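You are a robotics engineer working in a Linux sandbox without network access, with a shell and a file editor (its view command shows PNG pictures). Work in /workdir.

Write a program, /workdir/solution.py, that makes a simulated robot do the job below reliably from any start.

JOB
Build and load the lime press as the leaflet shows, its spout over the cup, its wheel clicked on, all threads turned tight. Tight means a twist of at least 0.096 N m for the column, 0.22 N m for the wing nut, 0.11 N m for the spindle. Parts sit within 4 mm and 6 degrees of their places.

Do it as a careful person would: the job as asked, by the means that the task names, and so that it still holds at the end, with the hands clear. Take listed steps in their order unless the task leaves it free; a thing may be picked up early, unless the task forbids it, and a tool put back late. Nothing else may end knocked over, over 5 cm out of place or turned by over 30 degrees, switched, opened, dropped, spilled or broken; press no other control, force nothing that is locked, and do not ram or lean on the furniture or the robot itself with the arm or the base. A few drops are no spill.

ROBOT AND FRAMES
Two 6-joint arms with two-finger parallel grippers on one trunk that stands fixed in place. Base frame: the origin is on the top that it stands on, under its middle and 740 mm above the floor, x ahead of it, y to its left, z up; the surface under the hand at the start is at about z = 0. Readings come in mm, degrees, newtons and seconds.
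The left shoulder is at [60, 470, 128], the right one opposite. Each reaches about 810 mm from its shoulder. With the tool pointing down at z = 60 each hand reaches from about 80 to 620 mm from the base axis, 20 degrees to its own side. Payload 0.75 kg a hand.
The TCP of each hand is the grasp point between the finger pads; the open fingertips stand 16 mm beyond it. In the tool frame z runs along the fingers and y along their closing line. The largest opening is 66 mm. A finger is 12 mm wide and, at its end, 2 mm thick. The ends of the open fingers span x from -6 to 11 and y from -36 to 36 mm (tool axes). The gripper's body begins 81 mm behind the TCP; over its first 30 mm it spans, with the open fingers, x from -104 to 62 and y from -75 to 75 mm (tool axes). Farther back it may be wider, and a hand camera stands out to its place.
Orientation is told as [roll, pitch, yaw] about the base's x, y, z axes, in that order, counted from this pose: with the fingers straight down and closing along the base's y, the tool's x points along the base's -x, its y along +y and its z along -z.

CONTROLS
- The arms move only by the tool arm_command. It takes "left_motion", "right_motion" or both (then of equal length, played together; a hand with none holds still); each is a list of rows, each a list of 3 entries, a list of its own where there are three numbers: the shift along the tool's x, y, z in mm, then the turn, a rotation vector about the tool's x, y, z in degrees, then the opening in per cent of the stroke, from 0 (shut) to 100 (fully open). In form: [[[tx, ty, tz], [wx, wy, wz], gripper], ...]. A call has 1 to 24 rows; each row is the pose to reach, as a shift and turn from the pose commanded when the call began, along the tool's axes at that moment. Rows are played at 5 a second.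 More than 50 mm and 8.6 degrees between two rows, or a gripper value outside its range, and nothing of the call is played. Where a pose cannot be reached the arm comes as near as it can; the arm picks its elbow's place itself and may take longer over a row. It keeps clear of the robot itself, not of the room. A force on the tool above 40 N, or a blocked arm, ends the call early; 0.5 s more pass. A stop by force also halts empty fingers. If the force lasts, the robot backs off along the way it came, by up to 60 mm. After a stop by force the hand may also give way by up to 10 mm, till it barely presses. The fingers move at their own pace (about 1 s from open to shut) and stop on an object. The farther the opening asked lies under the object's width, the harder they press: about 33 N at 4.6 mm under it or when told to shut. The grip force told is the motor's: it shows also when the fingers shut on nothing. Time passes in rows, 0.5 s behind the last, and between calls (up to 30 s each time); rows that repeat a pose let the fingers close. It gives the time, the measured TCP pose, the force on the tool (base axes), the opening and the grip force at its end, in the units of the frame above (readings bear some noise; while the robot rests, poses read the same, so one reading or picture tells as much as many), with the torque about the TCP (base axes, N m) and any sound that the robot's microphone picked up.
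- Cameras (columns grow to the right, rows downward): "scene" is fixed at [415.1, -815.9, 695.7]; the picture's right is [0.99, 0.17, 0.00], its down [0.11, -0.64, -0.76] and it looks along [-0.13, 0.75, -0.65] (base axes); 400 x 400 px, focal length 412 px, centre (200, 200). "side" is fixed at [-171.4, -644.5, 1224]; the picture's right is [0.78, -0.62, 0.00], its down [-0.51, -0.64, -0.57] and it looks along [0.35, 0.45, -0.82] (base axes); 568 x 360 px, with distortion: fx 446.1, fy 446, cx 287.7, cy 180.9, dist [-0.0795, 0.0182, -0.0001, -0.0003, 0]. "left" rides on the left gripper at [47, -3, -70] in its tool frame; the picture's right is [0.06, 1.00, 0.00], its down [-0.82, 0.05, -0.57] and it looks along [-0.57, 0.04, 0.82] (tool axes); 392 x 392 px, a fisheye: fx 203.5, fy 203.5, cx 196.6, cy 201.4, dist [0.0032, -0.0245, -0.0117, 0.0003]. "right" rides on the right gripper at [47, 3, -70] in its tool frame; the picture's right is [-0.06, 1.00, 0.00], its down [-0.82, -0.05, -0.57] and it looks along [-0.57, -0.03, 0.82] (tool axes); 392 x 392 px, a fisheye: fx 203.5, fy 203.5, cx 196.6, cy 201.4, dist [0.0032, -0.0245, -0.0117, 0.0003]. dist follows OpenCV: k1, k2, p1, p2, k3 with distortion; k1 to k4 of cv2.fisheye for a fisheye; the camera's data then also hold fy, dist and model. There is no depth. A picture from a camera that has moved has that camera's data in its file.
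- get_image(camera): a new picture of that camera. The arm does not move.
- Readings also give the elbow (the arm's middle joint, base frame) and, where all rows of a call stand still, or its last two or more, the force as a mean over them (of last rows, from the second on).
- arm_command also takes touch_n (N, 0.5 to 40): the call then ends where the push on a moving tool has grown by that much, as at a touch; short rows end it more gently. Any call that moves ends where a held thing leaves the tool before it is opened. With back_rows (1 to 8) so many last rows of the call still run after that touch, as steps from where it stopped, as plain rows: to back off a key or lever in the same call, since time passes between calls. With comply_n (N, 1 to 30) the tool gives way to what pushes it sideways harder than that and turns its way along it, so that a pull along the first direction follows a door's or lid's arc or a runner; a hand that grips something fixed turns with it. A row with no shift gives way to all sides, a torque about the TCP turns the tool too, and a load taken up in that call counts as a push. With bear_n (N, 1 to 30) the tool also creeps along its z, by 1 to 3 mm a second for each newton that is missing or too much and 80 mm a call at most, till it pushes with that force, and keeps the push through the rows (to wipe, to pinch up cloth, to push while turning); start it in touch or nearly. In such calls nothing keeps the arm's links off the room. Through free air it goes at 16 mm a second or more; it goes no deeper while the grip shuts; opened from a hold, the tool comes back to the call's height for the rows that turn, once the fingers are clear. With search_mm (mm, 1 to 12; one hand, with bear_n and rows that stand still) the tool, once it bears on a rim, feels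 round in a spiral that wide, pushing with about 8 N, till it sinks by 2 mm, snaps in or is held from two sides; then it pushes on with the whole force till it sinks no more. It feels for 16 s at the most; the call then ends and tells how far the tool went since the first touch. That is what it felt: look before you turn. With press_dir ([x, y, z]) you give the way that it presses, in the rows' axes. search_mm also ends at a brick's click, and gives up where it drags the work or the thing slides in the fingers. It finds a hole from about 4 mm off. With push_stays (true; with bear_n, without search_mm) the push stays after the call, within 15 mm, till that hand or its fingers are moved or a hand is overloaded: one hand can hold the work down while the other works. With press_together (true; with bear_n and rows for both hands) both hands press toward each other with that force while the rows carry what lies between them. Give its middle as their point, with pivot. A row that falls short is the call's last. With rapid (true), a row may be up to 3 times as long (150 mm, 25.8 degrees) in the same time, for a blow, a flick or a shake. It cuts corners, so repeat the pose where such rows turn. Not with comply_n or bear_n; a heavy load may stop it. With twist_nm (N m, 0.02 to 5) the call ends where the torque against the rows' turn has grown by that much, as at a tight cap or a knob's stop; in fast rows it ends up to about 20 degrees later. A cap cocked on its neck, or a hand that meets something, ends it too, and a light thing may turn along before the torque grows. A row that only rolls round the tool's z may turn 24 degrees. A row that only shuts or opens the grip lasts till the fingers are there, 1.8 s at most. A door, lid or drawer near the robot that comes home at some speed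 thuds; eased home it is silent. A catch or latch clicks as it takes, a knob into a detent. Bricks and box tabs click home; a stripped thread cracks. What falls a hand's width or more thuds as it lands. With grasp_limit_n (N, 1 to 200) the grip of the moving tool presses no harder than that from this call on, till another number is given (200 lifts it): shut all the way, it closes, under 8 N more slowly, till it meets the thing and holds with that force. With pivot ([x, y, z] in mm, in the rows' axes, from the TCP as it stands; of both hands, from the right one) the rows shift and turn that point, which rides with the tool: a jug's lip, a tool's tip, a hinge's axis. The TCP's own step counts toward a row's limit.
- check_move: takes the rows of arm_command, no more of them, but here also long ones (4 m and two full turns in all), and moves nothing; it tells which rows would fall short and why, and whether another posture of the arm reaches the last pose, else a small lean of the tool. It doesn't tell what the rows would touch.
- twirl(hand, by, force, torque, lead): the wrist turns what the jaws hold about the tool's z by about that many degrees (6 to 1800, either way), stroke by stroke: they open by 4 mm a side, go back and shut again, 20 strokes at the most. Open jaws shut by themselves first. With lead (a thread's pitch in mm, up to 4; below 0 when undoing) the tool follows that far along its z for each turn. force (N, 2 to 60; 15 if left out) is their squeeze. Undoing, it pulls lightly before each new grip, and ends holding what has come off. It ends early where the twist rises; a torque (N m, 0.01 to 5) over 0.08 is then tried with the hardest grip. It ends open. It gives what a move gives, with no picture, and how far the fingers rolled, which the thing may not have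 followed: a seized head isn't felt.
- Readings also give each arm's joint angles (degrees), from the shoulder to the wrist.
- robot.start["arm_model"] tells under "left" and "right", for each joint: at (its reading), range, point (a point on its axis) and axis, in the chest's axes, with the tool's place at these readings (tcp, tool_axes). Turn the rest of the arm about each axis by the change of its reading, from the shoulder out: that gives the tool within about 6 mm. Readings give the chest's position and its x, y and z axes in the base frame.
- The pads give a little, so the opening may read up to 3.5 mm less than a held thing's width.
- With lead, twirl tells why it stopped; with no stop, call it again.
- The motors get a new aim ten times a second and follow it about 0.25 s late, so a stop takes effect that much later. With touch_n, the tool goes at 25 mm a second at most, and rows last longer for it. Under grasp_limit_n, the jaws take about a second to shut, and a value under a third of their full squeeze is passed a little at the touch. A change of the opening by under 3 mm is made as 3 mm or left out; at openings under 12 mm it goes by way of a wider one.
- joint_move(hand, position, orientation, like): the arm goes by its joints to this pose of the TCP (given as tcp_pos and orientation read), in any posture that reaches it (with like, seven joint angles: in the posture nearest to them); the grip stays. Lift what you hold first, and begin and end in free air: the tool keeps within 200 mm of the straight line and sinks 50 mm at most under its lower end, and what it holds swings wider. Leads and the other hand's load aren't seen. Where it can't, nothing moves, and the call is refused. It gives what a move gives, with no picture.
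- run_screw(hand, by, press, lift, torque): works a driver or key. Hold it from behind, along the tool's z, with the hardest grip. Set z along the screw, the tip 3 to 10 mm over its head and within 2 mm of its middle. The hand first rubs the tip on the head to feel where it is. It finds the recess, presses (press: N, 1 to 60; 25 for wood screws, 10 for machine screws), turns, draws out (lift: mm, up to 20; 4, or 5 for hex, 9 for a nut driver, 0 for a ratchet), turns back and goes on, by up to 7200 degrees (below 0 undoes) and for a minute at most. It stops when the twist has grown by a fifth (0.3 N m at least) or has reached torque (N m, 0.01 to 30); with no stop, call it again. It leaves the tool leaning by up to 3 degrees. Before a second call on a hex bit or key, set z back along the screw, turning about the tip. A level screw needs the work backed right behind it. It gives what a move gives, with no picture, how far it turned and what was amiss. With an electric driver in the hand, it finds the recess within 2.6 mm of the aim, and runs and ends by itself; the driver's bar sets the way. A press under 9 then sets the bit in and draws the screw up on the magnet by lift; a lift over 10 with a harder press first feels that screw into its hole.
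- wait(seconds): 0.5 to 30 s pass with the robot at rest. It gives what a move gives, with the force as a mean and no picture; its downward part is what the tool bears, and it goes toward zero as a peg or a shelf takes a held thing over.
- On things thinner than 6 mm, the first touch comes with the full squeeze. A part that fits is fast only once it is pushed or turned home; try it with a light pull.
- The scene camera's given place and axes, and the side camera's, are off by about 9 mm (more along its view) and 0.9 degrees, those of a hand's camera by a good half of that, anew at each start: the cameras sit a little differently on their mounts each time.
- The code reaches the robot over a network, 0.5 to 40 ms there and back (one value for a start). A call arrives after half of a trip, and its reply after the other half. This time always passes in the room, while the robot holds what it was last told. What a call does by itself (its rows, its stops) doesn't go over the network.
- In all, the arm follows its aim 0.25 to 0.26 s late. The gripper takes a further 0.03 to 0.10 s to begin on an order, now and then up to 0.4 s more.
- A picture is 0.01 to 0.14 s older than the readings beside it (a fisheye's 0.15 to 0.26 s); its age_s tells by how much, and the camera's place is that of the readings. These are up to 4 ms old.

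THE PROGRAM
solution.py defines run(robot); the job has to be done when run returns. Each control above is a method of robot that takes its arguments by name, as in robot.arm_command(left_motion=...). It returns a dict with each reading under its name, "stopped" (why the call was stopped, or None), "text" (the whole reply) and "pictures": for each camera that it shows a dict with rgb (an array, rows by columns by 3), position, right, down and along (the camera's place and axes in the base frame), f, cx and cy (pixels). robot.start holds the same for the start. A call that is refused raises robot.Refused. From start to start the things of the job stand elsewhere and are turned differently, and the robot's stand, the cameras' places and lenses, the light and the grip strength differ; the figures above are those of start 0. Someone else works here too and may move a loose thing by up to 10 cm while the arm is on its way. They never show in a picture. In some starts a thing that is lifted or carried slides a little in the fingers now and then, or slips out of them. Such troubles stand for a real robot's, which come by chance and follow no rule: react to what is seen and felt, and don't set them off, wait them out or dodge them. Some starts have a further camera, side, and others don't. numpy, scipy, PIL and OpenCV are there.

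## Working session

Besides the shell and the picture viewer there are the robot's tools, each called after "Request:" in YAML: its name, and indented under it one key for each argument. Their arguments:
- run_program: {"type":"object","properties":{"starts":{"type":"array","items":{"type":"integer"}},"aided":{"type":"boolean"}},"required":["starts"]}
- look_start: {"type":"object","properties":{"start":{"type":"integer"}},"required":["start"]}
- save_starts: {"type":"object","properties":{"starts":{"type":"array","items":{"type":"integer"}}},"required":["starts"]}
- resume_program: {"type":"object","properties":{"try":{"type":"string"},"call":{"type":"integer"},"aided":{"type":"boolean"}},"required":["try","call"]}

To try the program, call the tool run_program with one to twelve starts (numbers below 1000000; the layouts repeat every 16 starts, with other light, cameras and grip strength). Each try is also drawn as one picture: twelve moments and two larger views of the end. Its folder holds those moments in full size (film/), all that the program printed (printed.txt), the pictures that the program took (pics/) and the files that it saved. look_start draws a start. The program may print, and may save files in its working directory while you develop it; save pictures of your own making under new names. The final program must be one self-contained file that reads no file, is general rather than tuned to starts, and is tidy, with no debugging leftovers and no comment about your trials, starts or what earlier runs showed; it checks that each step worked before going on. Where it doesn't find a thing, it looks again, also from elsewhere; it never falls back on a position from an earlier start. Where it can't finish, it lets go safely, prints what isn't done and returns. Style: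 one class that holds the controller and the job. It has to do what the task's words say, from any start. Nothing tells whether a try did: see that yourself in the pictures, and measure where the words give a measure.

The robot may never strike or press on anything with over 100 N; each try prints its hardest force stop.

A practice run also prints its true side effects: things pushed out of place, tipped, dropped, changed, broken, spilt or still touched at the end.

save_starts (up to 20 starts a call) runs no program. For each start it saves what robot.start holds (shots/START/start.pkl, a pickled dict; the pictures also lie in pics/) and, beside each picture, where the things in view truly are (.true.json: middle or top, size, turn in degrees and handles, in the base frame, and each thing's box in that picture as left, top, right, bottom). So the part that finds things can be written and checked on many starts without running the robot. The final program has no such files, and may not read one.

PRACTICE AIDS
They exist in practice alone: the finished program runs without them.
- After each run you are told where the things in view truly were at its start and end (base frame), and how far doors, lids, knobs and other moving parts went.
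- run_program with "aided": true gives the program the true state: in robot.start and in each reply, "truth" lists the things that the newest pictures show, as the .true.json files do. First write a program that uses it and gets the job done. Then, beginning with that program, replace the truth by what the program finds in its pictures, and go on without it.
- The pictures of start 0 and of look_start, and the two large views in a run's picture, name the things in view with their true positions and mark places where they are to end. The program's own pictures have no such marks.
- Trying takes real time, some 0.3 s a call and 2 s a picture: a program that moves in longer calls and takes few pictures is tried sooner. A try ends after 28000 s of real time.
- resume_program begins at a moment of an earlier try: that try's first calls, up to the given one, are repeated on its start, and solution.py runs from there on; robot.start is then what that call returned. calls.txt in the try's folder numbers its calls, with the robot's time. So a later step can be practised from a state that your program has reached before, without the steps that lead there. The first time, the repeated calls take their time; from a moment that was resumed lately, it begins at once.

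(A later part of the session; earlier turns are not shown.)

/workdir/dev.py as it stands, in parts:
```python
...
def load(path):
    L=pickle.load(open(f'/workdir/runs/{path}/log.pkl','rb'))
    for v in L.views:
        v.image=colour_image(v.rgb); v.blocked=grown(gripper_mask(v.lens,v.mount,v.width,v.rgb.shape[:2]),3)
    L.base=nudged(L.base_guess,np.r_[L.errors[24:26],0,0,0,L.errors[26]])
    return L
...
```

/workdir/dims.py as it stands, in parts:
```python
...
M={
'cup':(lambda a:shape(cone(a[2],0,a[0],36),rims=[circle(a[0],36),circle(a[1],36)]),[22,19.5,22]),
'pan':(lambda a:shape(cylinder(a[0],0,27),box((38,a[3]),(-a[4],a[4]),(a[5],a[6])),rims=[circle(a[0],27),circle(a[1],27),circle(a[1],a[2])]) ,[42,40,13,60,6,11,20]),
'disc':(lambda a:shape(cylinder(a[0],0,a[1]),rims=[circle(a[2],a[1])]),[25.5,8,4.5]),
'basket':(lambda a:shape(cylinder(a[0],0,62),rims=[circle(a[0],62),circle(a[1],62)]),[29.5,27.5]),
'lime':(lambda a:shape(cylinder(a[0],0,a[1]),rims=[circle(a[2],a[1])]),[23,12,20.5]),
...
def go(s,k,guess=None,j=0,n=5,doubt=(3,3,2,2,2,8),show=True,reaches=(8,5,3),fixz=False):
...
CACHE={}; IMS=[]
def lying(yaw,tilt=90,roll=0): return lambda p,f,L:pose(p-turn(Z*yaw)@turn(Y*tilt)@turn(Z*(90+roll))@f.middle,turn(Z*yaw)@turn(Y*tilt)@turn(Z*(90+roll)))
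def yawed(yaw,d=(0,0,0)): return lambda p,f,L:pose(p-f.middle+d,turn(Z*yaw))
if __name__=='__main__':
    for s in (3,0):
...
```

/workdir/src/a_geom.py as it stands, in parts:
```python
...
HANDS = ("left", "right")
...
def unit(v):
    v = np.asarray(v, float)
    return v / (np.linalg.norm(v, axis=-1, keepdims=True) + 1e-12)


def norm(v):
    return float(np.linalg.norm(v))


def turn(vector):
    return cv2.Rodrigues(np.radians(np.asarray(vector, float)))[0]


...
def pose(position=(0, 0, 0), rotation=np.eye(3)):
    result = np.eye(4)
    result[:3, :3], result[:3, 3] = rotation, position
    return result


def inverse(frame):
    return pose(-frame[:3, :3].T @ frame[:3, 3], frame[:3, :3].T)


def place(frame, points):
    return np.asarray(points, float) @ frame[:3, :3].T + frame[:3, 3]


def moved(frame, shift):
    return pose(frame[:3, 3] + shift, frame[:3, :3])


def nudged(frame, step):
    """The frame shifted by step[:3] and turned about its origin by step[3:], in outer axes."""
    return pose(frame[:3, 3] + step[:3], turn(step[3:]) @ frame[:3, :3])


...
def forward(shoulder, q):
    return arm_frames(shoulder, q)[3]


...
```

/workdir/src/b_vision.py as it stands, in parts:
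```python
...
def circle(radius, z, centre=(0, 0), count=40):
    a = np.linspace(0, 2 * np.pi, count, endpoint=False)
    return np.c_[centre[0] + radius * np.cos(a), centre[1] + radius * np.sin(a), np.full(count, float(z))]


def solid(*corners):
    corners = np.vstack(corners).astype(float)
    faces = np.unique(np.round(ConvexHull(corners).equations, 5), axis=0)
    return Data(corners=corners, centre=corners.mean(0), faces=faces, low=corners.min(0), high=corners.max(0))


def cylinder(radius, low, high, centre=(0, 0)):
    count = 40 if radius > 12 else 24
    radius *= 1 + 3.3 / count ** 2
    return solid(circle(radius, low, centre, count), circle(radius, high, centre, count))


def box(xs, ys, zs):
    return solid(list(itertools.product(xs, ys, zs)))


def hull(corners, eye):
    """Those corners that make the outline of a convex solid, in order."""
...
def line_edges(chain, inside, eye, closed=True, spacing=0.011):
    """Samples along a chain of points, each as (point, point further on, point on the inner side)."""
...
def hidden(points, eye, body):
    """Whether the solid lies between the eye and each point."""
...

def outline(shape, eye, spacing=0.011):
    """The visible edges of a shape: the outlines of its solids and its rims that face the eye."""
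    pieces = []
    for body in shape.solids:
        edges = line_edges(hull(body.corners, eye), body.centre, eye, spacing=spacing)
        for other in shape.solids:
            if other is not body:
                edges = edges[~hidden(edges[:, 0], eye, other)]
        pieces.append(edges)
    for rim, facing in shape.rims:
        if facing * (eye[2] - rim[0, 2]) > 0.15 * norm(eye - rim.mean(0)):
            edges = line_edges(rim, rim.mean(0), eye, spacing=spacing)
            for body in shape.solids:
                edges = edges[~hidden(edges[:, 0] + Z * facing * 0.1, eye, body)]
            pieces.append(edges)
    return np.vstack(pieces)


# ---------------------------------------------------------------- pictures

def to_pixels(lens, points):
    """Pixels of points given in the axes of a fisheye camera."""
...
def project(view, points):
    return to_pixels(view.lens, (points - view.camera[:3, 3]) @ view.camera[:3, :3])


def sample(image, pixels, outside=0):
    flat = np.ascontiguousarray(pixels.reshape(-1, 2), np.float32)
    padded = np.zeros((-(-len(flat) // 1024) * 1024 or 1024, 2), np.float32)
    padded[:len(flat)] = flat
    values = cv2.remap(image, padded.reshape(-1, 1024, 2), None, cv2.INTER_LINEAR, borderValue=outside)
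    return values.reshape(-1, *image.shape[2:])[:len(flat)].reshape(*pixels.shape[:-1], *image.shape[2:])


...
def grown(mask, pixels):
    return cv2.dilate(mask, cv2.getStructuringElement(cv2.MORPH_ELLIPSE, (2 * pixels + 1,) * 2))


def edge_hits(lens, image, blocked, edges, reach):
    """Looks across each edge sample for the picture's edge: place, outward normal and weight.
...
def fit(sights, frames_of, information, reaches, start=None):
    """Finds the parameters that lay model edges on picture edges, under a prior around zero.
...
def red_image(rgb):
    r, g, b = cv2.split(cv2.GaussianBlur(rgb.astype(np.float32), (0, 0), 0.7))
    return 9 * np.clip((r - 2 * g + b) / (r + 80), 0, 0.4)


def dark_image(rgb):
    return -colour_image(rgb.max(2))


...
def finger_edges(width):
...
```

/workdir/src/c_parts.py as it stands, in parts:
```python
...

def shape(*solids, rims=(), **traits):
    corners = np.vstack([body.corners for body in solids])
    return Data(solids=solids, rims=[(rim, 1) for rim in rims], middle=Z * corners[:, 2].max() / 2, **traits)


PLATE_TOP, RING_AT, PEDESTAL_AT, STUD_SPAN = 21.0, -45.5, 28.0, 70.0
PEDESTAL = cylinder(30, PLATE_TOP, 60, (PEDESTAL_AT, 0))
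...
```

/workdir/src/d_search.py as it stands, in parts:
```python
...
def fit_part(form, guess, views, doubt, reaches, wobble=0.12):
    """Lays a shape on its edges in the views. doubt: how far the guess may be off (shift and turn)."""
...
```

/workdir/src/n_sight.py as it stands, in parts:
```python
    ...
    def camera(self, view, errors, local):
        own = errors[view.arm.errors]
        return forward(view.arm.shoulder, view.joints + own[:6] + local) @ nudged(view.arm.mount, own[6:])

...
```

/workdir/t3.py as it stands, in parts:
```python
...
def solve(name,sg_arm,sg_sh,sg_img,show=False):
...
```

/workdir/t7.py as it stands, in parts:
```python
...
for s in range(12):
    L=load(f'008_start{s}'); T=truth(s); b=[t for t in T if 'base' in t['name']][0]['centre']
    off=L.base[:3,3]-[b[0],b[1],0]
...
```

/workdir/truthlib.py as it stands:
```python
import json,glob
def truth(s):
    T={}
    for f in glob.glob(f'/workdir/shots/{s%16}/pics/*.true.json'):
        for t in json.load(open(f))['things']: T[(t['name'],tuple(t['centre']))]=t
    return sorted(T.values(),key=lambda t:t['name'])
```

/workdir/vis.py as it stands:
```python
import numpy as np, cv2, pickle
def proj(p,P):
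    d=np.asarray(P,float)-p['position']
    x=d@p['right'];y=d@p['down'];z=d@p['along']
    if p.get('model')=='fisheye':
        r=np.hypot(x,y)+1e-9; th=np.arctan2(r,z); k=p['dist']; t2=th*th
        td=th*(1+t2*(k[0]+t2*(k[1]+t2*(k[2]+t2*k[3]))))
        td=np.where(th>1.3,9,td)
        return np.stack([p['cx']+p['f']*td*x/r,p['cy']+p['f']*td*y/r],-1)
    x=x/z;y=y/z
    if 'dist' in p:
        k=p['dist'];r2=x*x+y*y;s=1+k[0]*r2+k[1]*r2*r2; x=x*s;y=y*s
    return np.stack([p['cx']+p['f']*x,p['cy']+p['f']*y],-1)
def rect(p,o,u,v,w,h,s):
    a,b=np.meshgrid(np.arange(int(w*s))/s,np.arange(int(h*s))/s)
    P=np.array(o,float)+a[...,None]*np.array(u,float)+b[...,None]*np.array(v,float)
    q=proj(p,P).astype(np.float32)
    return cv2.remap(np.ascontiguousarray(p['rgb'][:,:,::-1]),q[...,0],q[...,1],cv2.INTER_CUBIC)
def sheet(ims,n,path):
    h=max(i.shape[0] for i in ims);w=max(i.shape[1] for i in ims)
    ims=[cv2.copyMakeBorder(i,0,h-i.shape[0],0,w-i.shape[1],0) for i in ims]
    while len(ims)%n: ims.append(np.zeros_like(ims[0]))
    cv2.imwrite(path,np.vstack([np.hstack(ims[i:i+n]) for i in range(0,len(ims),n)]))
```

View /workdir/v/a.png

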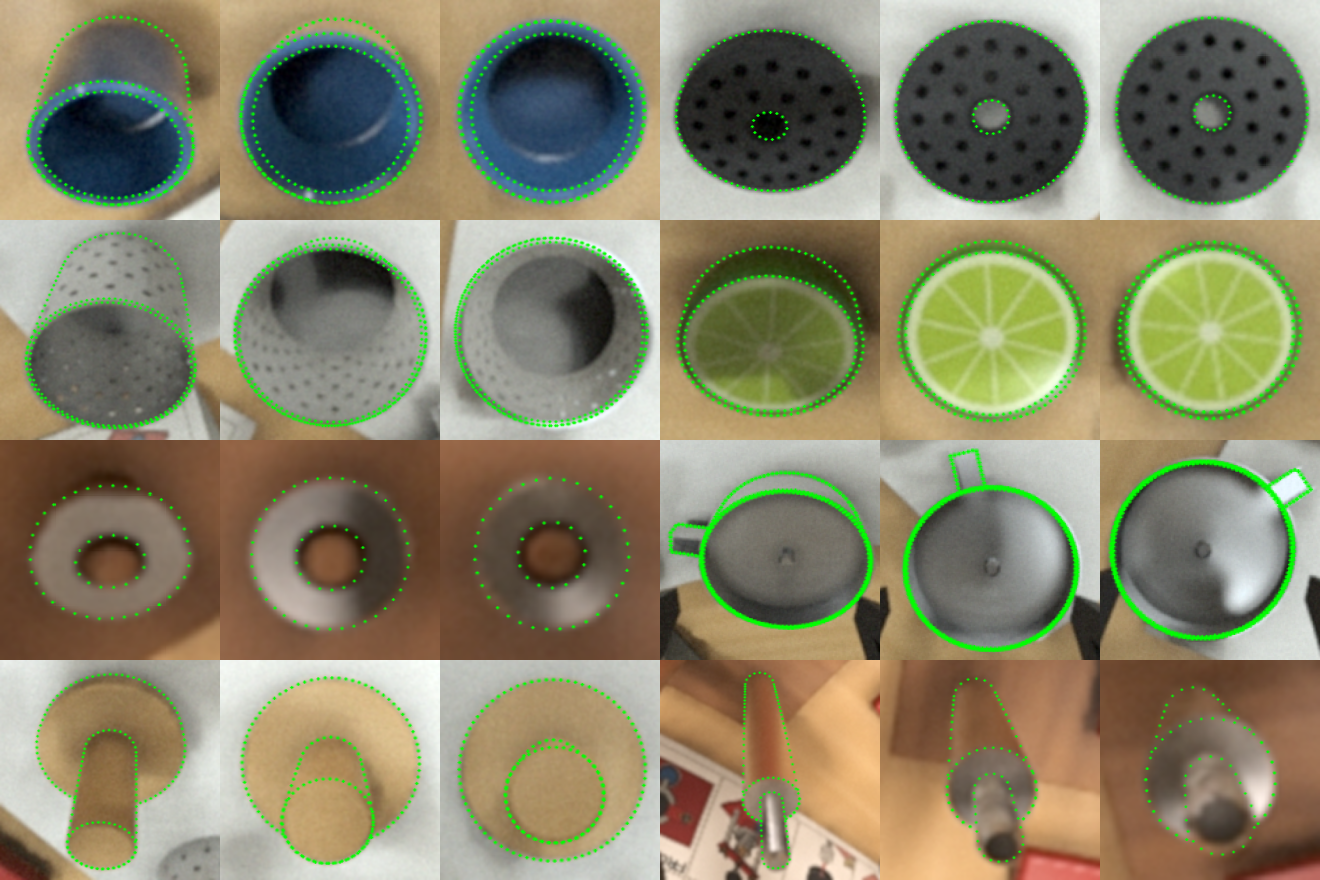

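```bash
cd /workdir; python3 - <<'E'
s=open('/workdir/src/b_vision.py').read()
a=s.index("def outline(");b=s.index("# ---------------------------------------------------------------- pictures")
s=s[:a]+'''def outline(form, eye, spacing=0.011):
    """The visible edges of a shape: the outlines of its solids, its upper rims and the floor of its hollow."""
    pieces = []
    for body in form.solids:
        edges = line_edges(hull(body.corners, eye), body.centre, eye, spacing=spacing)
        for other in form.solids:
            if other is not body:
                edges = edges[~hidden(edges[:, 0], eye, other)]
        pieces.append(edges)
    for rim in form.rims:
        if eye[2] - rim[0, 2] > 0.15 * norm(eye - rim.mean(0)):
            edges = line_edges(rim, rim.mean(0), eye, spacing=spacing)
            for body in form.solids:
                edges = edges[~hidden(edges[:, 0] + Z * 0.1, eye, body)]
            on_outline = np.linalg.norm(edges[:, None, 0] - np.vstack(pieces)[:, 0], axis=2).min(1, initial=99.0)
            pieces.append(edges[on_outline > 0.55 * spacing * norm(eye - rim.mean(0))])
    if form.hollow and eye[2] > form.hollow[2] + 10:
        radius, floor, top = form.hollow
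        edges = line_edges(circle(radius, floor), Z * floor, eye, spacing=spacing)
        at_top = edges[:, 0] + (eye - edges[:, 0]) * (top - floor) / (eye[2] - floor)
        pieces.append(edges[np.hypot(*at_top[:, :2].T) < radius - 1.5])
    return np.vstack(pieces)


'''+s[b:]
open('/workdir/src/b_vision.py','w').write(s)
s=open('/workdir/src/c_parts.py').read()
s=s.replace("def shape(*solids, rims=(), **traits):","def shape(*solids, rims=(), hollow=None, **traits):").replace("rims=[(rim, 1) for rim in rims], middle","rims=rims, hollow=hollow, middle")
open('/workdir/src/c_parts.py','w').write(s)
s=open('/workdir/dims.py').read()
s=s.replace("rims=[circle(a[0],27),circle(a[1],27),circle(a[1],a[2])])","rims=[circle(a[0]-.3,27)],hollow=(a[1],a[2],27))").replace("rims=[circle(a[0],62),circle(a[1],62)])","rims=[circle(a[0]-.4,62)],hollow=(a[1],0,62))")
s=s[:s.index("if __name__")]
open('/workdir/dims.py','w').write(s)
E
cat > t8.py <<'E'
from dims import *
go(3,'pan',yawed(-119,-turn(Z*-119)@X*0+[4,8,0])); IMS[1:]=[]
go(3,'basket',yawed(0,(0,0,-10))); IMS[2:]=[]
go(3,'crossbar',yawed(-90,(0,-45,0)),n=10); IMS[3:]=[]
go(0,'crossbar',yawed(-89,(0,-45,0)),n=10); IMS[4:]=[]
go(3,'nut',yawed(-90)); IMS[5:]=[]
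go(3,'nut',yawed(-90),j=1); IMS[6:]=[]
for y in (0,90,180,270):
  for ro in (-16,16):
    L=CACHE[0]; V=[v for v in L.views if v.tag and v.tag[0]=='nut'][5:10]; f=M['nut'][0](np.array(M['nut'][1])); r=fit_part(f,lying(-53+y,90,ro)(np.array(V[0].tag[1]),f,L),V,(3,3,2,10,10,10),(8,5,3,2)); print(y,ro,round(r.support,2),end='; ')
print()
for y in (0,90,180,270):
    V=[v for v in L.views if v.tag and v.tag[0]=='spindle']; f=M['spindle'][0](np.array(M['spindle'][1])); r=fit_part(f,lying(-58+y,81)(np.array(V[0].tag[1]),f,L),V,(3,3,2,10,10,10),(8,5,3,2)); print(y,round(r.support,2),end='; ')
print()
go(3,'wheel',doubt=(6,6,4,2,2,8),reaches=(14,8,5,3)); IMS[7:]=[]
go(3,'block',yawed(0,(4,22,-11)),doubt=(8,8,4,1,1,3),reaches=(14,8,5,3)); IMS[8:]=[]
for s in (3,0):
  for j in (0,1):
    F,L=go(s,'stud',j=j,doubt=(3,3,2,.1,.1,1)); print('   in base',place(inverse(L.base),F[:3,3]))
  F,L=go(s,'ped',yawed(0,(0,0,-9.5)),doubt=(3,3,2,.1,.1,1)); print('   in base',place(inverse(L.base),F[:3,3]))
IMS[:]=IMS[:8]+IMS[8:17:3]
sheet(IMS,6,'v/a.png')
E
python3 t8.py
```

```text
3 pan dims [41.89 41.92 10.17 59.99  6.48 11.44 18.97] sd [0.  0.1 0.2 0.2 0.1 0.4 0.3] | origin [503.6 319.3   8.4] mid-truth [ 3.8  8.5 -2.1] tilt 1.8 yaw -120 sup 0.52
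3 basket dims [29.17 27.62] sd [0.  0.1] | origin [464.5 196.2   8.1] mid-truth [  0.1   0.5 -11.9] tilt 0.2 yaw -1 sup 0.52
3 crossbar dims [87.97 15.07 11.66 11.97 17.49  6.43  4.27 70.22] sd [0.1 0.  0.2 0.  0.3 0.  0.  0.1] | origin [ 395.2 -234.4   23.3] mid-truth [ -0.2 -42.9   1. ] tilt 0.2 yaw -90 sup 0.68
0 crossbar dims [88.13 15.07 11.81 11.78 18.2   7.12  4.53 70.31] sd [0.1 0.  0.2 0.  0.2 0.  0.  0.1] | origin [ 356.1 -281.7   23.9] mid-truth [  2.1 -44.6   2. ] tilt 0.1 yaw -89 sup 0.77
3 nut dims [ 7.81  9.35  1.4   8.8   1.14 13.55  3.12 19.57 11.64 18.55 17.42 15.4  20.43 10.79 18.71  7.18  9.21] sd [0.1 0.5 0.1 0.5 1.2 1.  1.2 0.2 0.7 0.4 0.9 0.5 0.6 0.5 0.8 0.2 0.8] | origin [ 330.5 -214.5   11.5] mid-truth [0.2 2.2 1.7] tilt 1.9 yaw -90 sup 0.73
3 nut dims [ 8.07  8.91  1.52  7.99 -0.78 13.85  3.13 19.23 11.06 19.05 15.01 16.08 20.26 12.5  19.75  6.99  9.59] sd [0.1 0.5 0.1 2.3 1.4 1.3 1.6 0.3 0.8 0.2 0.8 0.6 0.8 0.5 0.8 0.3 0.5] | origin [ 271.  -214.9   11.8] mid-truth [0.6 1.7 2. ] tilt 0.9 yaw -90 sup 0.68
0 -16 0.18; 0 16 0.11; 90 -16 0.21; 90 16 0.21; 180 -16 0.12; 180 16 0.16; 270 -16 0.66; 270 16 0.62; 
0 0.07; 90 0.19; 180 0.07; 270 0.2; 
3 wheel dims [27.96 20.09  1.94] sd [0.1 1.9 1.9] | origin [ 297.8 -343.3    8.7] mid-truth [-4.2 -3.3 -3.2] tilt 0.5 yaw 1 sup 0.86
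3 block dims [19.44 33.03  6.23] sd [0.1 0.6 0.1] | origin [ 467.5 -294.     7.7] mid-truth [  3.2  30.3 -11.8] tilt 3.2 yaw -0 sup 0.50
3 stud dims [ 4.96 16.32] sd [0.8 2.1] | origin [378.7  89.1  16.9] mid-truth [-0.3  0.7 -4.9] tilt 0.0 yaw 3 sup 0.13
   in base [27.73 70.68 16.95]
3 stud dims [ 4.17 16.71] sd [1.  2.4] | origin [381.5 -50.4  18.9] mid-truth [ 3.6  1.3 -2.8] tilt 0.0 yaw -1 sup 0.13
   in base [ 31.59 -68.71  18.86]
3 ped dims [29.53 39.29] sd [0.  0.2] | origin [373.9  21.6  21.4] mid-truth [-4.5  3.3 -8.9] tilt 0.1 yaw 0 sup 0.30
   in base [23.43  3.19 21.41]
0 stud dims [ 3.37 16.5 ] sd [0.4 2.2] | origin [338.6  43.9  17.1] mid-truth [-0.2 -0.1 -4.6] tilt 0.0 yaw -2 sup 0.17
   in base [27.83 69.95 17.13]
0 stud dims [ 3.43 17.58] sd [0.9 2.1] | origin [341.  -97.1  21.9] mid-truth [ 1.6 -1.1  0.6] tilt 0.0 yaw -2 sup 0.12
   in base [ 29.63 -71.11  21.86]
0 ped dims [29.58 40.47] sd [0.  0.3] | origin [334.2 -24.9  17.8] mid-truth [ -4.8   1.1 -12. ] tilt 0.0 yaw 0 sup 0.36
   in base [23.16  1.14 17.76]
```

View /workdir/v/a.png

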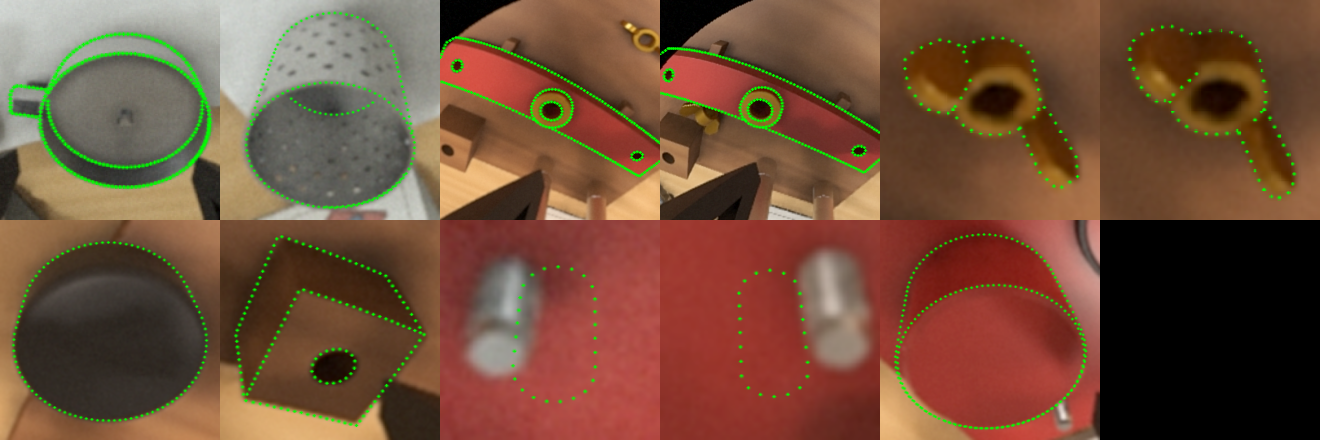

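```bash
cd /workdir; cat > t8.py <<'E'
from dims import *
for s in (3,0):
  for j in (0,1):
    F,L=go(s,'stud',yawed(0,(-7,0,0)),j=j,doubt=(3,3,2,.1,.1,1)); print('   in base',place(inverse(L.base),F[:3,3]))
  F,L=go(s,'ped',yawed(0,(-7,0,-9.5)),doubt=(3,3,2,.1,.1,1)); print('   in base',place(inverse(L.base),F[:3,3]))
IMS[:]=IMS[:9:3]
M['spindle'][1][:]=[5.7,50,14,66,5,78]
V=[v for v in L.views if v.tag and v.tag[0]=='spindle']; f=M['spindle'][0](np.array(M['spindle'][1])); best=[]
for y in (90,270):
  for d in itertools.product((-4,0,4),(-4,0,4)):
    G=moved(lying(-58+y,81)(np.array(V[0].tag[1]),f,L),[*d,0]); r=fit_part(f,G,V,(3,3,2,6,6,6),(8,5,3,2)); best.append((r.support,y,d,G))
b=max(best,key=lambda b:b[0]); print(b[:3])
go(0,'spindle',lambda *a:b[3],doubt=(3,3,2,6,6,6))
F,L=go(0,'nut',lying(-53+270,90,-16),j=1,doubt=(3,3,2,10,10,10)); print(F[:3,:3])
F,L=go(0,'wheel',doubt=(6,6,4,10,10,8),reaches=(14,8,5,3))
sheet(IMS,6,'v/a.png')
E
python3 t8.py
```

```text
3 stud dims [ 3.69 14.43] sd [0.1 0.7] | origin [371.3  87.8  20.2] mid-truth [-7.6 -0.5 -2.6] tilt 0.0 yaw -3 sup 0.49
   in base [20.37 69.41 20.15]
3 stud dims [ 3.73 15.35] sd [0.1 0.6] | origin [372.3 -50.   21.6] mid-truth [-5.6  1.6 -0.7] tilt 0.0 yaw -3 sup 0.59
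   in base [ 22.41 -68.44  21.61]
3 ped dims [29.49 38.98] sd [0.  0.3] | origin [373.8  21.6  21.7] mid-truth [-4.6  3.2 -8.8] tilt 0.1 yaw 0 sup 0.31
   in base [23.37  3.16 21.71]
0 stud dims [ 3.41 15.95] sd [0.1 0.7] | origin [332.5  43.4  18.7] mid-truth [-6.3 -0.6 -3.3] tilt 0.0 yaw 1 sup 0.67
   in base [21.72 69.42 18.72]
0 stud dims [ 4.   14.56] sd [0.1 0.5] | origin [334.3 -94.7  19.7] mid-truth [-5.   1.3 -3. ] tilt 0.0 yaw 2 sup 0.58
   in base [ 22.96 -68.65  19.68]
0 ped dims [29.75 39.27] sd [0.  0.1] | origin [333.3 -24.5  17.7] mid-truth [ -5.8   1.5 -12.7] tilt 0.1 yaw -0 sup 0.38
   in base [22.22  1.51 17.68]
(0.3385156989097595, 90, (4, 4))
0 spindle dims [ 5.87 48.01 14.38 63.54  6.02 74.25] sd [0.  0.2 0.1 0.3 0.1 0.3] | origin [ 524.6 -402.2    7.8] mid-truth [4.5 3.3 2.1] tilt 80.2 yaw 128 sup 0.51
0 nut dims [ 7.59  9.76  1.87  8.02  1.64 12.86  3.36 19.73 12.12 18.27 18.85 14.86 20.56  9.89 16.64  7.71 11.11] sd [0.1 0.1 0.2 0.1 0.2 0.3 0.3 0.2 0.3 0.2 0.3 0.3 0.2 0.3 0.4 0.2 0.5] | origin [ 208.  -377.    19.2] mid-truth [ 2.8 -0.2  1.2] tilt 89.9 yaw -52 sup 0.75
[[ 0.59  0.17 -0.79]
 [-0.76 -0.21 -0.61]
 [-0.27  0.96  0.  ]]
0 wheel dims [27.84 20.87  1.96] sd [0.1 1.2 1.2] | origin [ 457.8 -405.3    9.2] mid-truth [ 1.8 -0.2 -2.8] tilt 16.4 yaw -0 sup 0.94
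```

View /workdir/v/a.png

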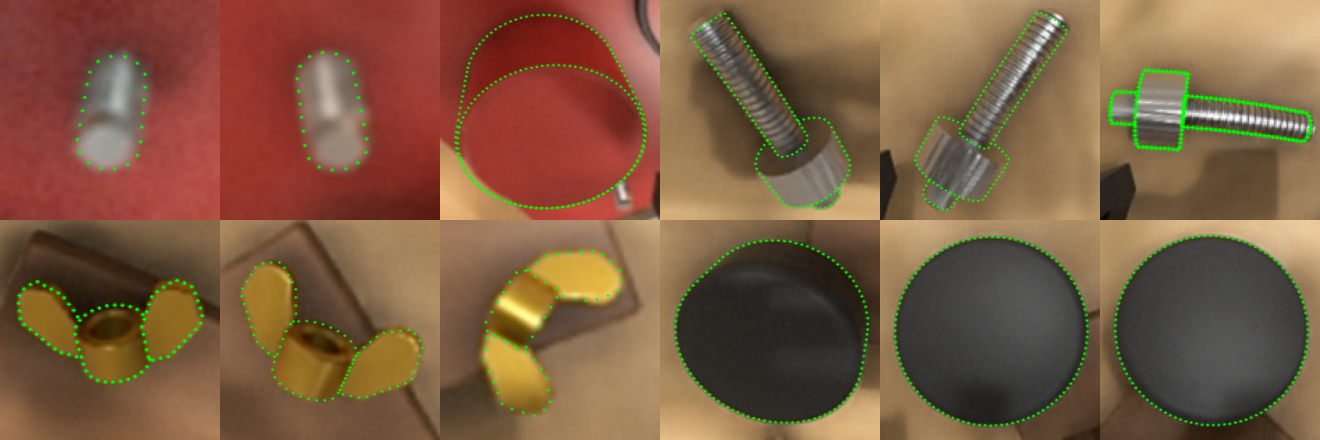

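```bash
cd /workdir; sed -i 's/PLATE_TOP, RING_AT, PEDESTAL_AT, STUD_SPAN = 21.0, -45.5, 28.0, 70.0/PLATE_TOP, RING_AT, PEDESTAL_AT, STUD_SPAN = 21.0, -45.5, 22.0, 70.0/' src/c_parts.py; cat > t8.py <<'E'
from dims import *
for s in (3,0):
    L=CACHE[s]=load(f'009_start{s}')
    for v in L.views:
        if v.tag and v.tag[0] in('stud','ped'):
            c=v.camera; r=fit([Data(lens=v.lens,image=red_image(v.rgb),blocked=grown(v.blocked,3),edges=base_edges)],lambda x:[inverse(nudged(c,x))@L.base],np.diag(np.array([1.5,1.5,1.5,.3,.3,.3])**-2),(8,5,3,2))
            v.camera=nudged(c,r.x)
    for j in (0,1):
        F,L=go(s,'stud',yawed(0,(-6,0,-1)),j=j,doubt=(3,3,2,.1,.1,1)); print('   in base',place(inverse(L.base),F[:3,3]))
    F,L=go(s,'ped',yawed(0,(-6,0,-9.5)),doubt=(3,3,2,.1,.1,1)); print('   in base',place(inverse(L.base),F[:3,3]))
IMS[:]=[]
G=pose([524.6,-402.2,7.8],turn(Z*128)@turn(Y*80.2)); G=pose([524.6,-402.2,7.8],turn(Z*32)@turn(Y*81)); G=G@pose(Z*-3)
M['spindle'][1][:]=[6,50,14,66,5.7,78]
go(0,'spindle',lambda *a:G,doubt=(2,2,2,4,4,4),reaches=(4,3,2))
sheet(IMS,6,'v/a.png')
E
python3 t8.py
```

```text
3 stud dims [ 3.37 15.77] sd [0.1 0.6] | origin [372.9  88.7  18.7] mid-truth [-6.   0.4 -3.4] tilt 0.0 yaw 7 sup 0.65
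   in base [21.98 70.33 18.69]
3 stud dims [ 3.54 16.05] sd [0.1 0.5] | origin [372.6 -51.5  19. ] mid-truth [-5.3  0.1 -3. ] tilt 0.0 yaw 0 sup 0.62
   in base [ 22.71 -69.96  19.  ]
3 ped dims [29.61 38.88] sd [0.  0.2] | origin [374.6  19.5  18.6] mid-truth [ -3.9   1.1 -12. ] tilt 0.1 yaw 0 sup 0.31
   in base [24.12  1.08 18.6 ]
0 stud dims [ 3.39 15.76] sd [0.1 0.7] | origin [333.1  44.2  19.2] mid-truth [-5.6  0.2 -2.9] tilt 0.0 yaw -0 sup 0.74
   in base [22.39 70.19 19.17]
0 stud dims [ 3.84 15.21] sd [0.1 0.6] | origin [334.4 -96.1  17.3] mid-truth [-5.  -0.1 -5.1] tilt 0.0 yaw 0 sup 0.69
   in base [ 23.05 -70.04  17.33]
0 ped dims [29.71 39.29] sd [0.  0.3] | origin [333.9 -25.   17. ] mid-truth [ -5.2   1.  -13.3] tilt 0.0 yaw 0 sup 0.33
   in base [22.8   1.01 17.03]
0 spindle dims [ 5.62 50.42 12.39 66.34  5.   78.16] sd [0.1 0.3 0.2 0.4 0.2 0.5] | origin [ 522.7 -403.1    6.3] mid-truth [6.2 0.7 0.7] tilt 80.5 yaw 38 sup 0.24
```

```bash
cd /workdir; cat > t6.py <<'E'
from dev import *
from scipy.spatial import cKDTree
def red2(rgb):
    r,g,b=cv2.split(cv2.GaussianBlur(rgb.astype(np.float32),(0,0),.7)); return 9*(r-2*g+b)/(cv2.GaussianBlur(r,(0,0),4)+80)
NAMES='top low bev hx hy rx ri ro rh px pr pb sx sy sr st fx fz fy biasR'.split()
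G=np.array([20,10,2,77.5,100,-45.5,23.7,27,5,22.5,29.7,1.5,22.5,70,3.7,36,0,0,0,0.])
PR=np.array([.3,.3,.3,3,3,.3,.3,.3,.3,.3,.3,.3,.3,.3,.3,.3,.1,.1,.1,.1])
def model(G):
    top,low,bev,hx,hy,rx,ri,ro,rh,px,pr,pb,sx,sy,sr,st=G[:16]
    return Data(G=G,plate=solid(box((-hx,hx),(-hy,hy),(low,top-bev)).corners,box((bev-hx,hx-bev),(bev-hy,hy-bev),(top-bev,top)).corners),
      ped=shape(solid(circle(pr,top,(px,0)),circle(pr,60-pb,(px,0)),circle(pr-pb,60,(px,0))),rims=[circle(pr-pb/2,60-pb/2,(px,0))]),studs=[cylinder(sr,top,st,(sx,s*sy)) for s in(1,-1)],big=cylinder(32,20,62,(px,0)))
def edges(m,eye,sp):
    top,low,bev,hx,hy,rx,ri,ro,rh=m.G[:9]
    pl=line_edges(hull(m.plate.corners,eye),m.plate.centre,eye,spacing=sp); P=[pl[(np.abs(pl[:,0,0])<68)|(np.abs(pl[:,0,1])<90)]]
    out=circle(1,0,count=40 if sp>.01 else 160); al=np.cross(Z,out); tw=out@((eye-X*rx)*[1,1,0])-25; ok=np.abs(tw)>.15*norm(eye[:2]-[rx,0])
    for r,s in((ri,-1),(ro,1)):
        p=X*rx+out*r+Z*(top+rh*(s*tw<0))[:,None]; P.append(np.stack([p,p+.3*al,p+.3*s*out],1)[ok])
    for b in m.studs:
        e=line_edges(hull(b.corners,eye),b.centre,eye,spacing=sp*.6); e[:,2]=2*e[:,0]-e[:,2]; P.append(e)
    E=np.vstack(P); return E[~hidden(E[:,0],eye,m.big)],outline(m.ped,eye,sp)
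SIG=np.r_[1.2,.7,.7,2,2,2,4,4,5,.5,.5,.5]; sets=[]
for name in ['009_start3','009_start0']+[f'008_start{s}' for s in (1,2,4,5,6,7)]:
    L=load(name); V=[v for v in L.views[8:] if not v.tag or v.tag[0] in('stud','ped','washer','plunger','lime')]
    for v in V: v.h=HANDS.index(v.arm.name); v.red=red2(v.rgb); v.dark=dark_image(v.rgb); v.n=np.zeros(6); v.bl=grown(v.blocked,3)
    V=[v for v in V if (sample(v.bl,project(v,place(L.base,edges(model(G),place(inverse(L.base),v.camera[:3,3]),.02)[0][:,0])),1)==0).sum()>40]
    sets.append(Data(V=V,L=L,x=L.errors.copy()))
print([len(S.V) for S in sets])
def frame(S,v,x,n):
    o=x[12*v.h:12*v.h+12]; return inverse(forward(v.arm.shoulder,v.joints+o[:6]+n)@nudged(v.arm.mount,o[6:]))@nudged(S.L.base_guess,np.r_[x[24:26],0,0,0,x[26]])
def normals(px):
    t=unit(px[:,1]-px[:,0]); N=t[:,::-1]*[1,-1]; return N*np.where(((px[:,2]-px[:,0])*N).sum(1)>0,-1,1)[:,None]
NG=len(G)
for it,reach in enumerate((5,3,2.5,2,2)):
    rows=[];rhs=[];N=NG+27*len(sets); ms=[model(G)]+[model(G+e*.1) for e in np.eye(NG)[:16]]
    for si,S in enumerate(sets):
        c0=NG+27*si
        for vi,v in enumerate(S.V):
            F=frame(S,v,S.x,v.n); eye=inverse(F)[:3,3]; E=edges(ms[0],eye,.018)
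            H=[edge_hits(v.lens,im,v.bl,place(F,e),reach) for im,e in zip((v.red,v.image),E)]; f,nr,w=[np.concatenate([h[i] for h in H]) for i in range(3)]; P=np.vstack(E)[:,0]; isred=np.arange(len(P))<len(E[0])
            res=lambda x,n:((to_pixels(v.lens,place(frame(S,v,x,n),P))-f)*nr).sum(1)+G[19]*isred
            r0=res(S.x,v.n); w=np.sqrt(w/(1+(r0/(reach/4))**2)**1.5)/.9; J=np.zeros((len(r0)+6,N)); u=to_pixels(v.lens,place(F,P)); g=[]
            for m in ms:
                px=to_pixels(v.lens,place(F,np.vstack(edges(m,eye,.004)))); Nn=normals(px); i=cKDTree(np.c_[px[:,0],Nn*3]).query(np.c_[u,nr*3])[1]; g.append(((px[i,0]-u)*Nn[i]).sum(1))
            J[:-6,:16]=np.clip((np.array(g[1:])-g[0]).T*10,-3,3)*w[:,None]; J[:-6,19]=isred*w
            for i in list(range(12*v.h,12*v.h+12))+[24,25,26]: J[:-6,c0+i]=(res(S.x+np.eye(27)[i]*.01,v.n)-r0)*100*w
            Jn=np.vstack([np.array([(res(S.x,v.n+e*.01)-r0)*100*w for e in np.eye(6)]).T,np.eye(6)/.12]); r=np.r_[r0*w,v.n/.12]
            v.back=(np.linalg.pinv(Jn),J,r); Q=np.linalg.qr(Jn)[0]; rows.append(J-Q@(Q.T@J)); rhs.append(r-Q@(Q.T@r)); v.rms=np.sqrt((r0**2*w**2).sum()/(w**2).sum())
            if vi%2==0:
                fe=lambda G:finger_edges(v.width+2*G[18])+[G[16],0,G[17]]; sl=slice(12*v.h+6,12*v.h+12); Mx=lambda x:inverse(nudged(v.arm.mount,x))
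                f2,n2,w2,_=edge_hits(v.lens,v.dark,v.bl*0,place(Mx(S.x[sl]),fe(G)),3); rs=lambda G,x:((to_pixels(v.lens,place(Mx(x),fe(G)[:,0]))-f2)*n2).sum(1); r2=rs(G,S.x[sl]); w2=np.sqrt(w2/(1+(r2/.6)**2)**1.5)/1.5; J=np.zeros((len(r2),N))
                for i in(16,17,18): J[:,i]=(rs(G+np.eye(NG)[i]*.01,S.x[sl])-r2)*100*w2
                for i in range(6): J[:,c0+sl.start+i]=(rs(G,S.x[sl]+np.eye(6)[i]*.01)-r2)*100*w2
                rows.append(J); rhs.append(r2*w2)
        J=np.zeros((27,N)); sd=np.r_[SIG,SIG,30,30,5]; J[:,c0:c0+27]=np.diag(1/sd); rows.append(J); rhs.append(S.x/sd)
    J=np.zeros((NG,N)); J[:,:NG]=np.diag(PR); rows.append(J); rhs.append(np.zeros(NG))
    A=np.vstack(rows); d=-np.linalg.solve(A.T@A,A.T@np.hstack(rhs)); C=np.sqrt(np.diag(np.linalg.inv(A.T@A))); G=G+d[:NG]
    for si,S in enumerate(sets):
        S.x=S.x+d[NG+27*si:][:27]
        for v in S.V: v.n=v.n-v.back[0]@(v.back[2]+v.back[1]@d)
    print(G,np.mean([v.rms for S in sets for v in S.V]).round(3),flush=True)
print({n:(round(g,2),round(c,2)) for n,g,c in zip(NAMES,G.tolist(),C.tolist())})
print('nuis',np.std([v.n for S in sets[:2] for v in S.V],0),'mean offsets',np.mean([S.x[12*h:12*h+12] for S in sets for h in(0,1)],0),'sd',np.std([S.x[12*h:12*h+12] for S in sets for h in(0,1)],0))
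pickle.dump([(S.x,[(v.h,v.joints,v.n) for v in S.V]) for S in sets],open('nuis.pkl','wb'))
E
time python3 t6.py
```

```text
[33, 33, 8, 8, 8, 8, 8, 8]
[ 20.42   9.53   3.4   77.88 100.62 -45.68  23.87  26.98   3.43  22.95  29.07   1.38  22.76  70.48   3.36  34.22   0.06  -2.44   0.14  -0.37] 0.798
[ 20.67   9.95   3.58  77.76 100.56 -45.56  23.94  26.88   3.37  23.01  28.72   1.22  22.79  70.43   3.37  33.98  -0.12  -2.44   0.12  -0.42] 0.356
[ 20.82  10.39   3.62  77.74 100.57 -45.52  24.    26.83   3.4   23.01  28.54   1.1   22.8   70.42   3.38  33.91  -0.18  -2.41   0.11  -0.43] 0.278
[ 20.95  10.83   3.64  77.71 100.53 -45.49  24.01  26.81   3.43  22.97  28.42   0.95  22.79  70.4    3.38  33.93  -0.25  -2.31   0.12  -0.43] 0.233
[ 21.02  11.12   3.61  77.7  100.51 -45.48  24.01  26.8    3.47  22.94  28.34   0.8   22.78  70.41   3.4   33.94  -0.3   -2.28   0.14  -0.42] 0.231
{'top': (21.02, 0.1), 'low': (11.12, 0.34), 'bev': (3.61, 0.12), 'hx': (77.7, 0.1), 'hy': (100.51, 0.12), 'rx': (-45.48, 0.07), 'ri': (24.01, 0.07), 'ro': (26.8, 0.08), 'rh': (3.47, 0.14), 'px': (22.94, 0.05), 'pr': (28.34, 0.04), 'pb': (0.8, 0.08), 'sx': (22.78, 0.07), 'sy': (70.41, 0.09), 'sr': (3.4, 0.06), 'st': (33.94, 0.21), 'fx': (-0.3, 0.32), 'fz': (-2.28, 0.77), 'fy': (0.14, 0.23), 'biasR': (-0.42, 0.05)}
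nuis [0.04 0.04 0.03 0.03 0.03 0.02] mean offsets [ 0.05 -0.17 -0.08 -0.07  0.4  -0.94  0.54  0.59 -2.43 -0.12 -0.15  0.06] sd [0.88 0.19 0.24 2.15 1.34 1.98 3.57 3.35 6.08 0.29 0.29 0.21]
real	0m47.314s
user	0m45.989s
sys	0m1.667s
```

```bash
cd /workdir; sed -i 's/^PR=.*/PR=np.array([.3,.3,.3,3,3,.3,.3,.3,.3,.3,.3,.3,.3,100,.3,.3,.1,.1,3,300])/; s/^G=np.array.*/G=np.array([21,11,3.5,77.5,100,-45.4,24,27,3.5,22.7,29.7,1.5,22.7,70,3.6,34,0,-2,0,0.])/; s/rims=\[circle(pr-pb\/2,60-pb\/2,(px,0))\]/rims=[circle(pr-pb,60,(px,0))]/; s/enumerate((5,3,2.5,2,2))/enumerate((4,3,2,2,2))/' t6.py; python3 t6.py | tail -4
```

```text
[ 21.57  12.43   3.79  76.93  99.63 -45.29  23.37  27.31   3.62  22.99  28.38   0.63  22.66  70.01   3.81  34.51  -0.34  -1.91   0.11  -0.  ] 0.244
[ 21.52  12.83   3.72  76.93  99.63 -45.26  23.39  27.28   3.72  22.94  28.24   0.46  22.67  70.01   3.81  34.54  -0.41  -1.83   0.12  -0.01] 0.235
{'top': (21.52, 0.09), 'low': (12.83, 0.37), 'bev': (3.72, 0.13), 'hx': (76.93, 0.07), 'hy': (99.63, 0.09), 'rx': (-45.26, 0.06), 'ri': (23.39, 0.05), 'ro': (27.28, 0.06), 'rh': (3.72, 0.14), 'px': (22.94, 0.06), 'pr': (28.24, 0.04), 'pb': (0.46, 0.05), 'sx': (22.67, 0.06), 'sy': (70.01, 0.01), 'sr': (3.81, 0.04), 'st': (34.54, 0.19), 'fx': (-0.41, 0.28), 'fz': (-1.83, 0.67), 'fy': (0.12, 0.19), 'biasR': (-0.01, 0.0)}
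nuis [0.03 0.03 0.03 0.03 0.03 0.02] mean offsets [ 0.04 -0.18 -0.09 -0.07  0.41 -0.93  0.45  0.6  -1.88 -0.12 -0.21  0.07] sd [0.87 0.19 0.21 2.15 1.32 1.99 3.57 3.35 6.08 0.28 0.29 0.21]
```

```bash
cd /workdir; cat > t5b.py <<'E'
from dev import *
ims=[]
for name,c,yaw in (('009_start3',(395.2,-234.4),0),):
  L=load(name)
  for z in (10,22):
    s=2; xs=np.arange(-200,130,1/s); ys=np.arange(150,-150,-1/s); P=np.stack([*np.meshgrid(xs,ys),np.full((len(ys),len(xs)),z)],-1)@turn(Z*yaw).T+[*c,0]
    tot=0;W=0
    for v in L.views:
        if v.arm.name!='right': continue
        u=project(v,P); r=v.camera[:3,3]-P; d=np.linalg.norm(r,axis=2); w=(sample(v.blocked,u,1)==0)*(r[...,2]/d)**40*(200/d)**6; tot=tot+sample(v.rgb[:,:,::-1].astype(np.float32),u)*w[...,None]; W=W+w
    a=(255*(tot/(W[...,None]+1e-20)/255)**.7).astype(np.uint8)
    for x in range(-200,130,40): cv2.putText(a,str(x),((x+200)*s,595),0,.35,(255,0,0)); cv2.line(a,((x+200)*s,575),((x+200)*s,585),(255,0,0))
    for y in range(-140,150,40): cv2.putText(a,str(y),(10,(150-y)*s+3),0,.35,(255,0,0)); cv2.line(a,(0,(150-y)*s),(8,(150-y)*s),(255,0,0))
    ims.append(a)
sheet(ims,2,'v/a.png')
E
python3 t5b.py
```

```text
(no output)
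```

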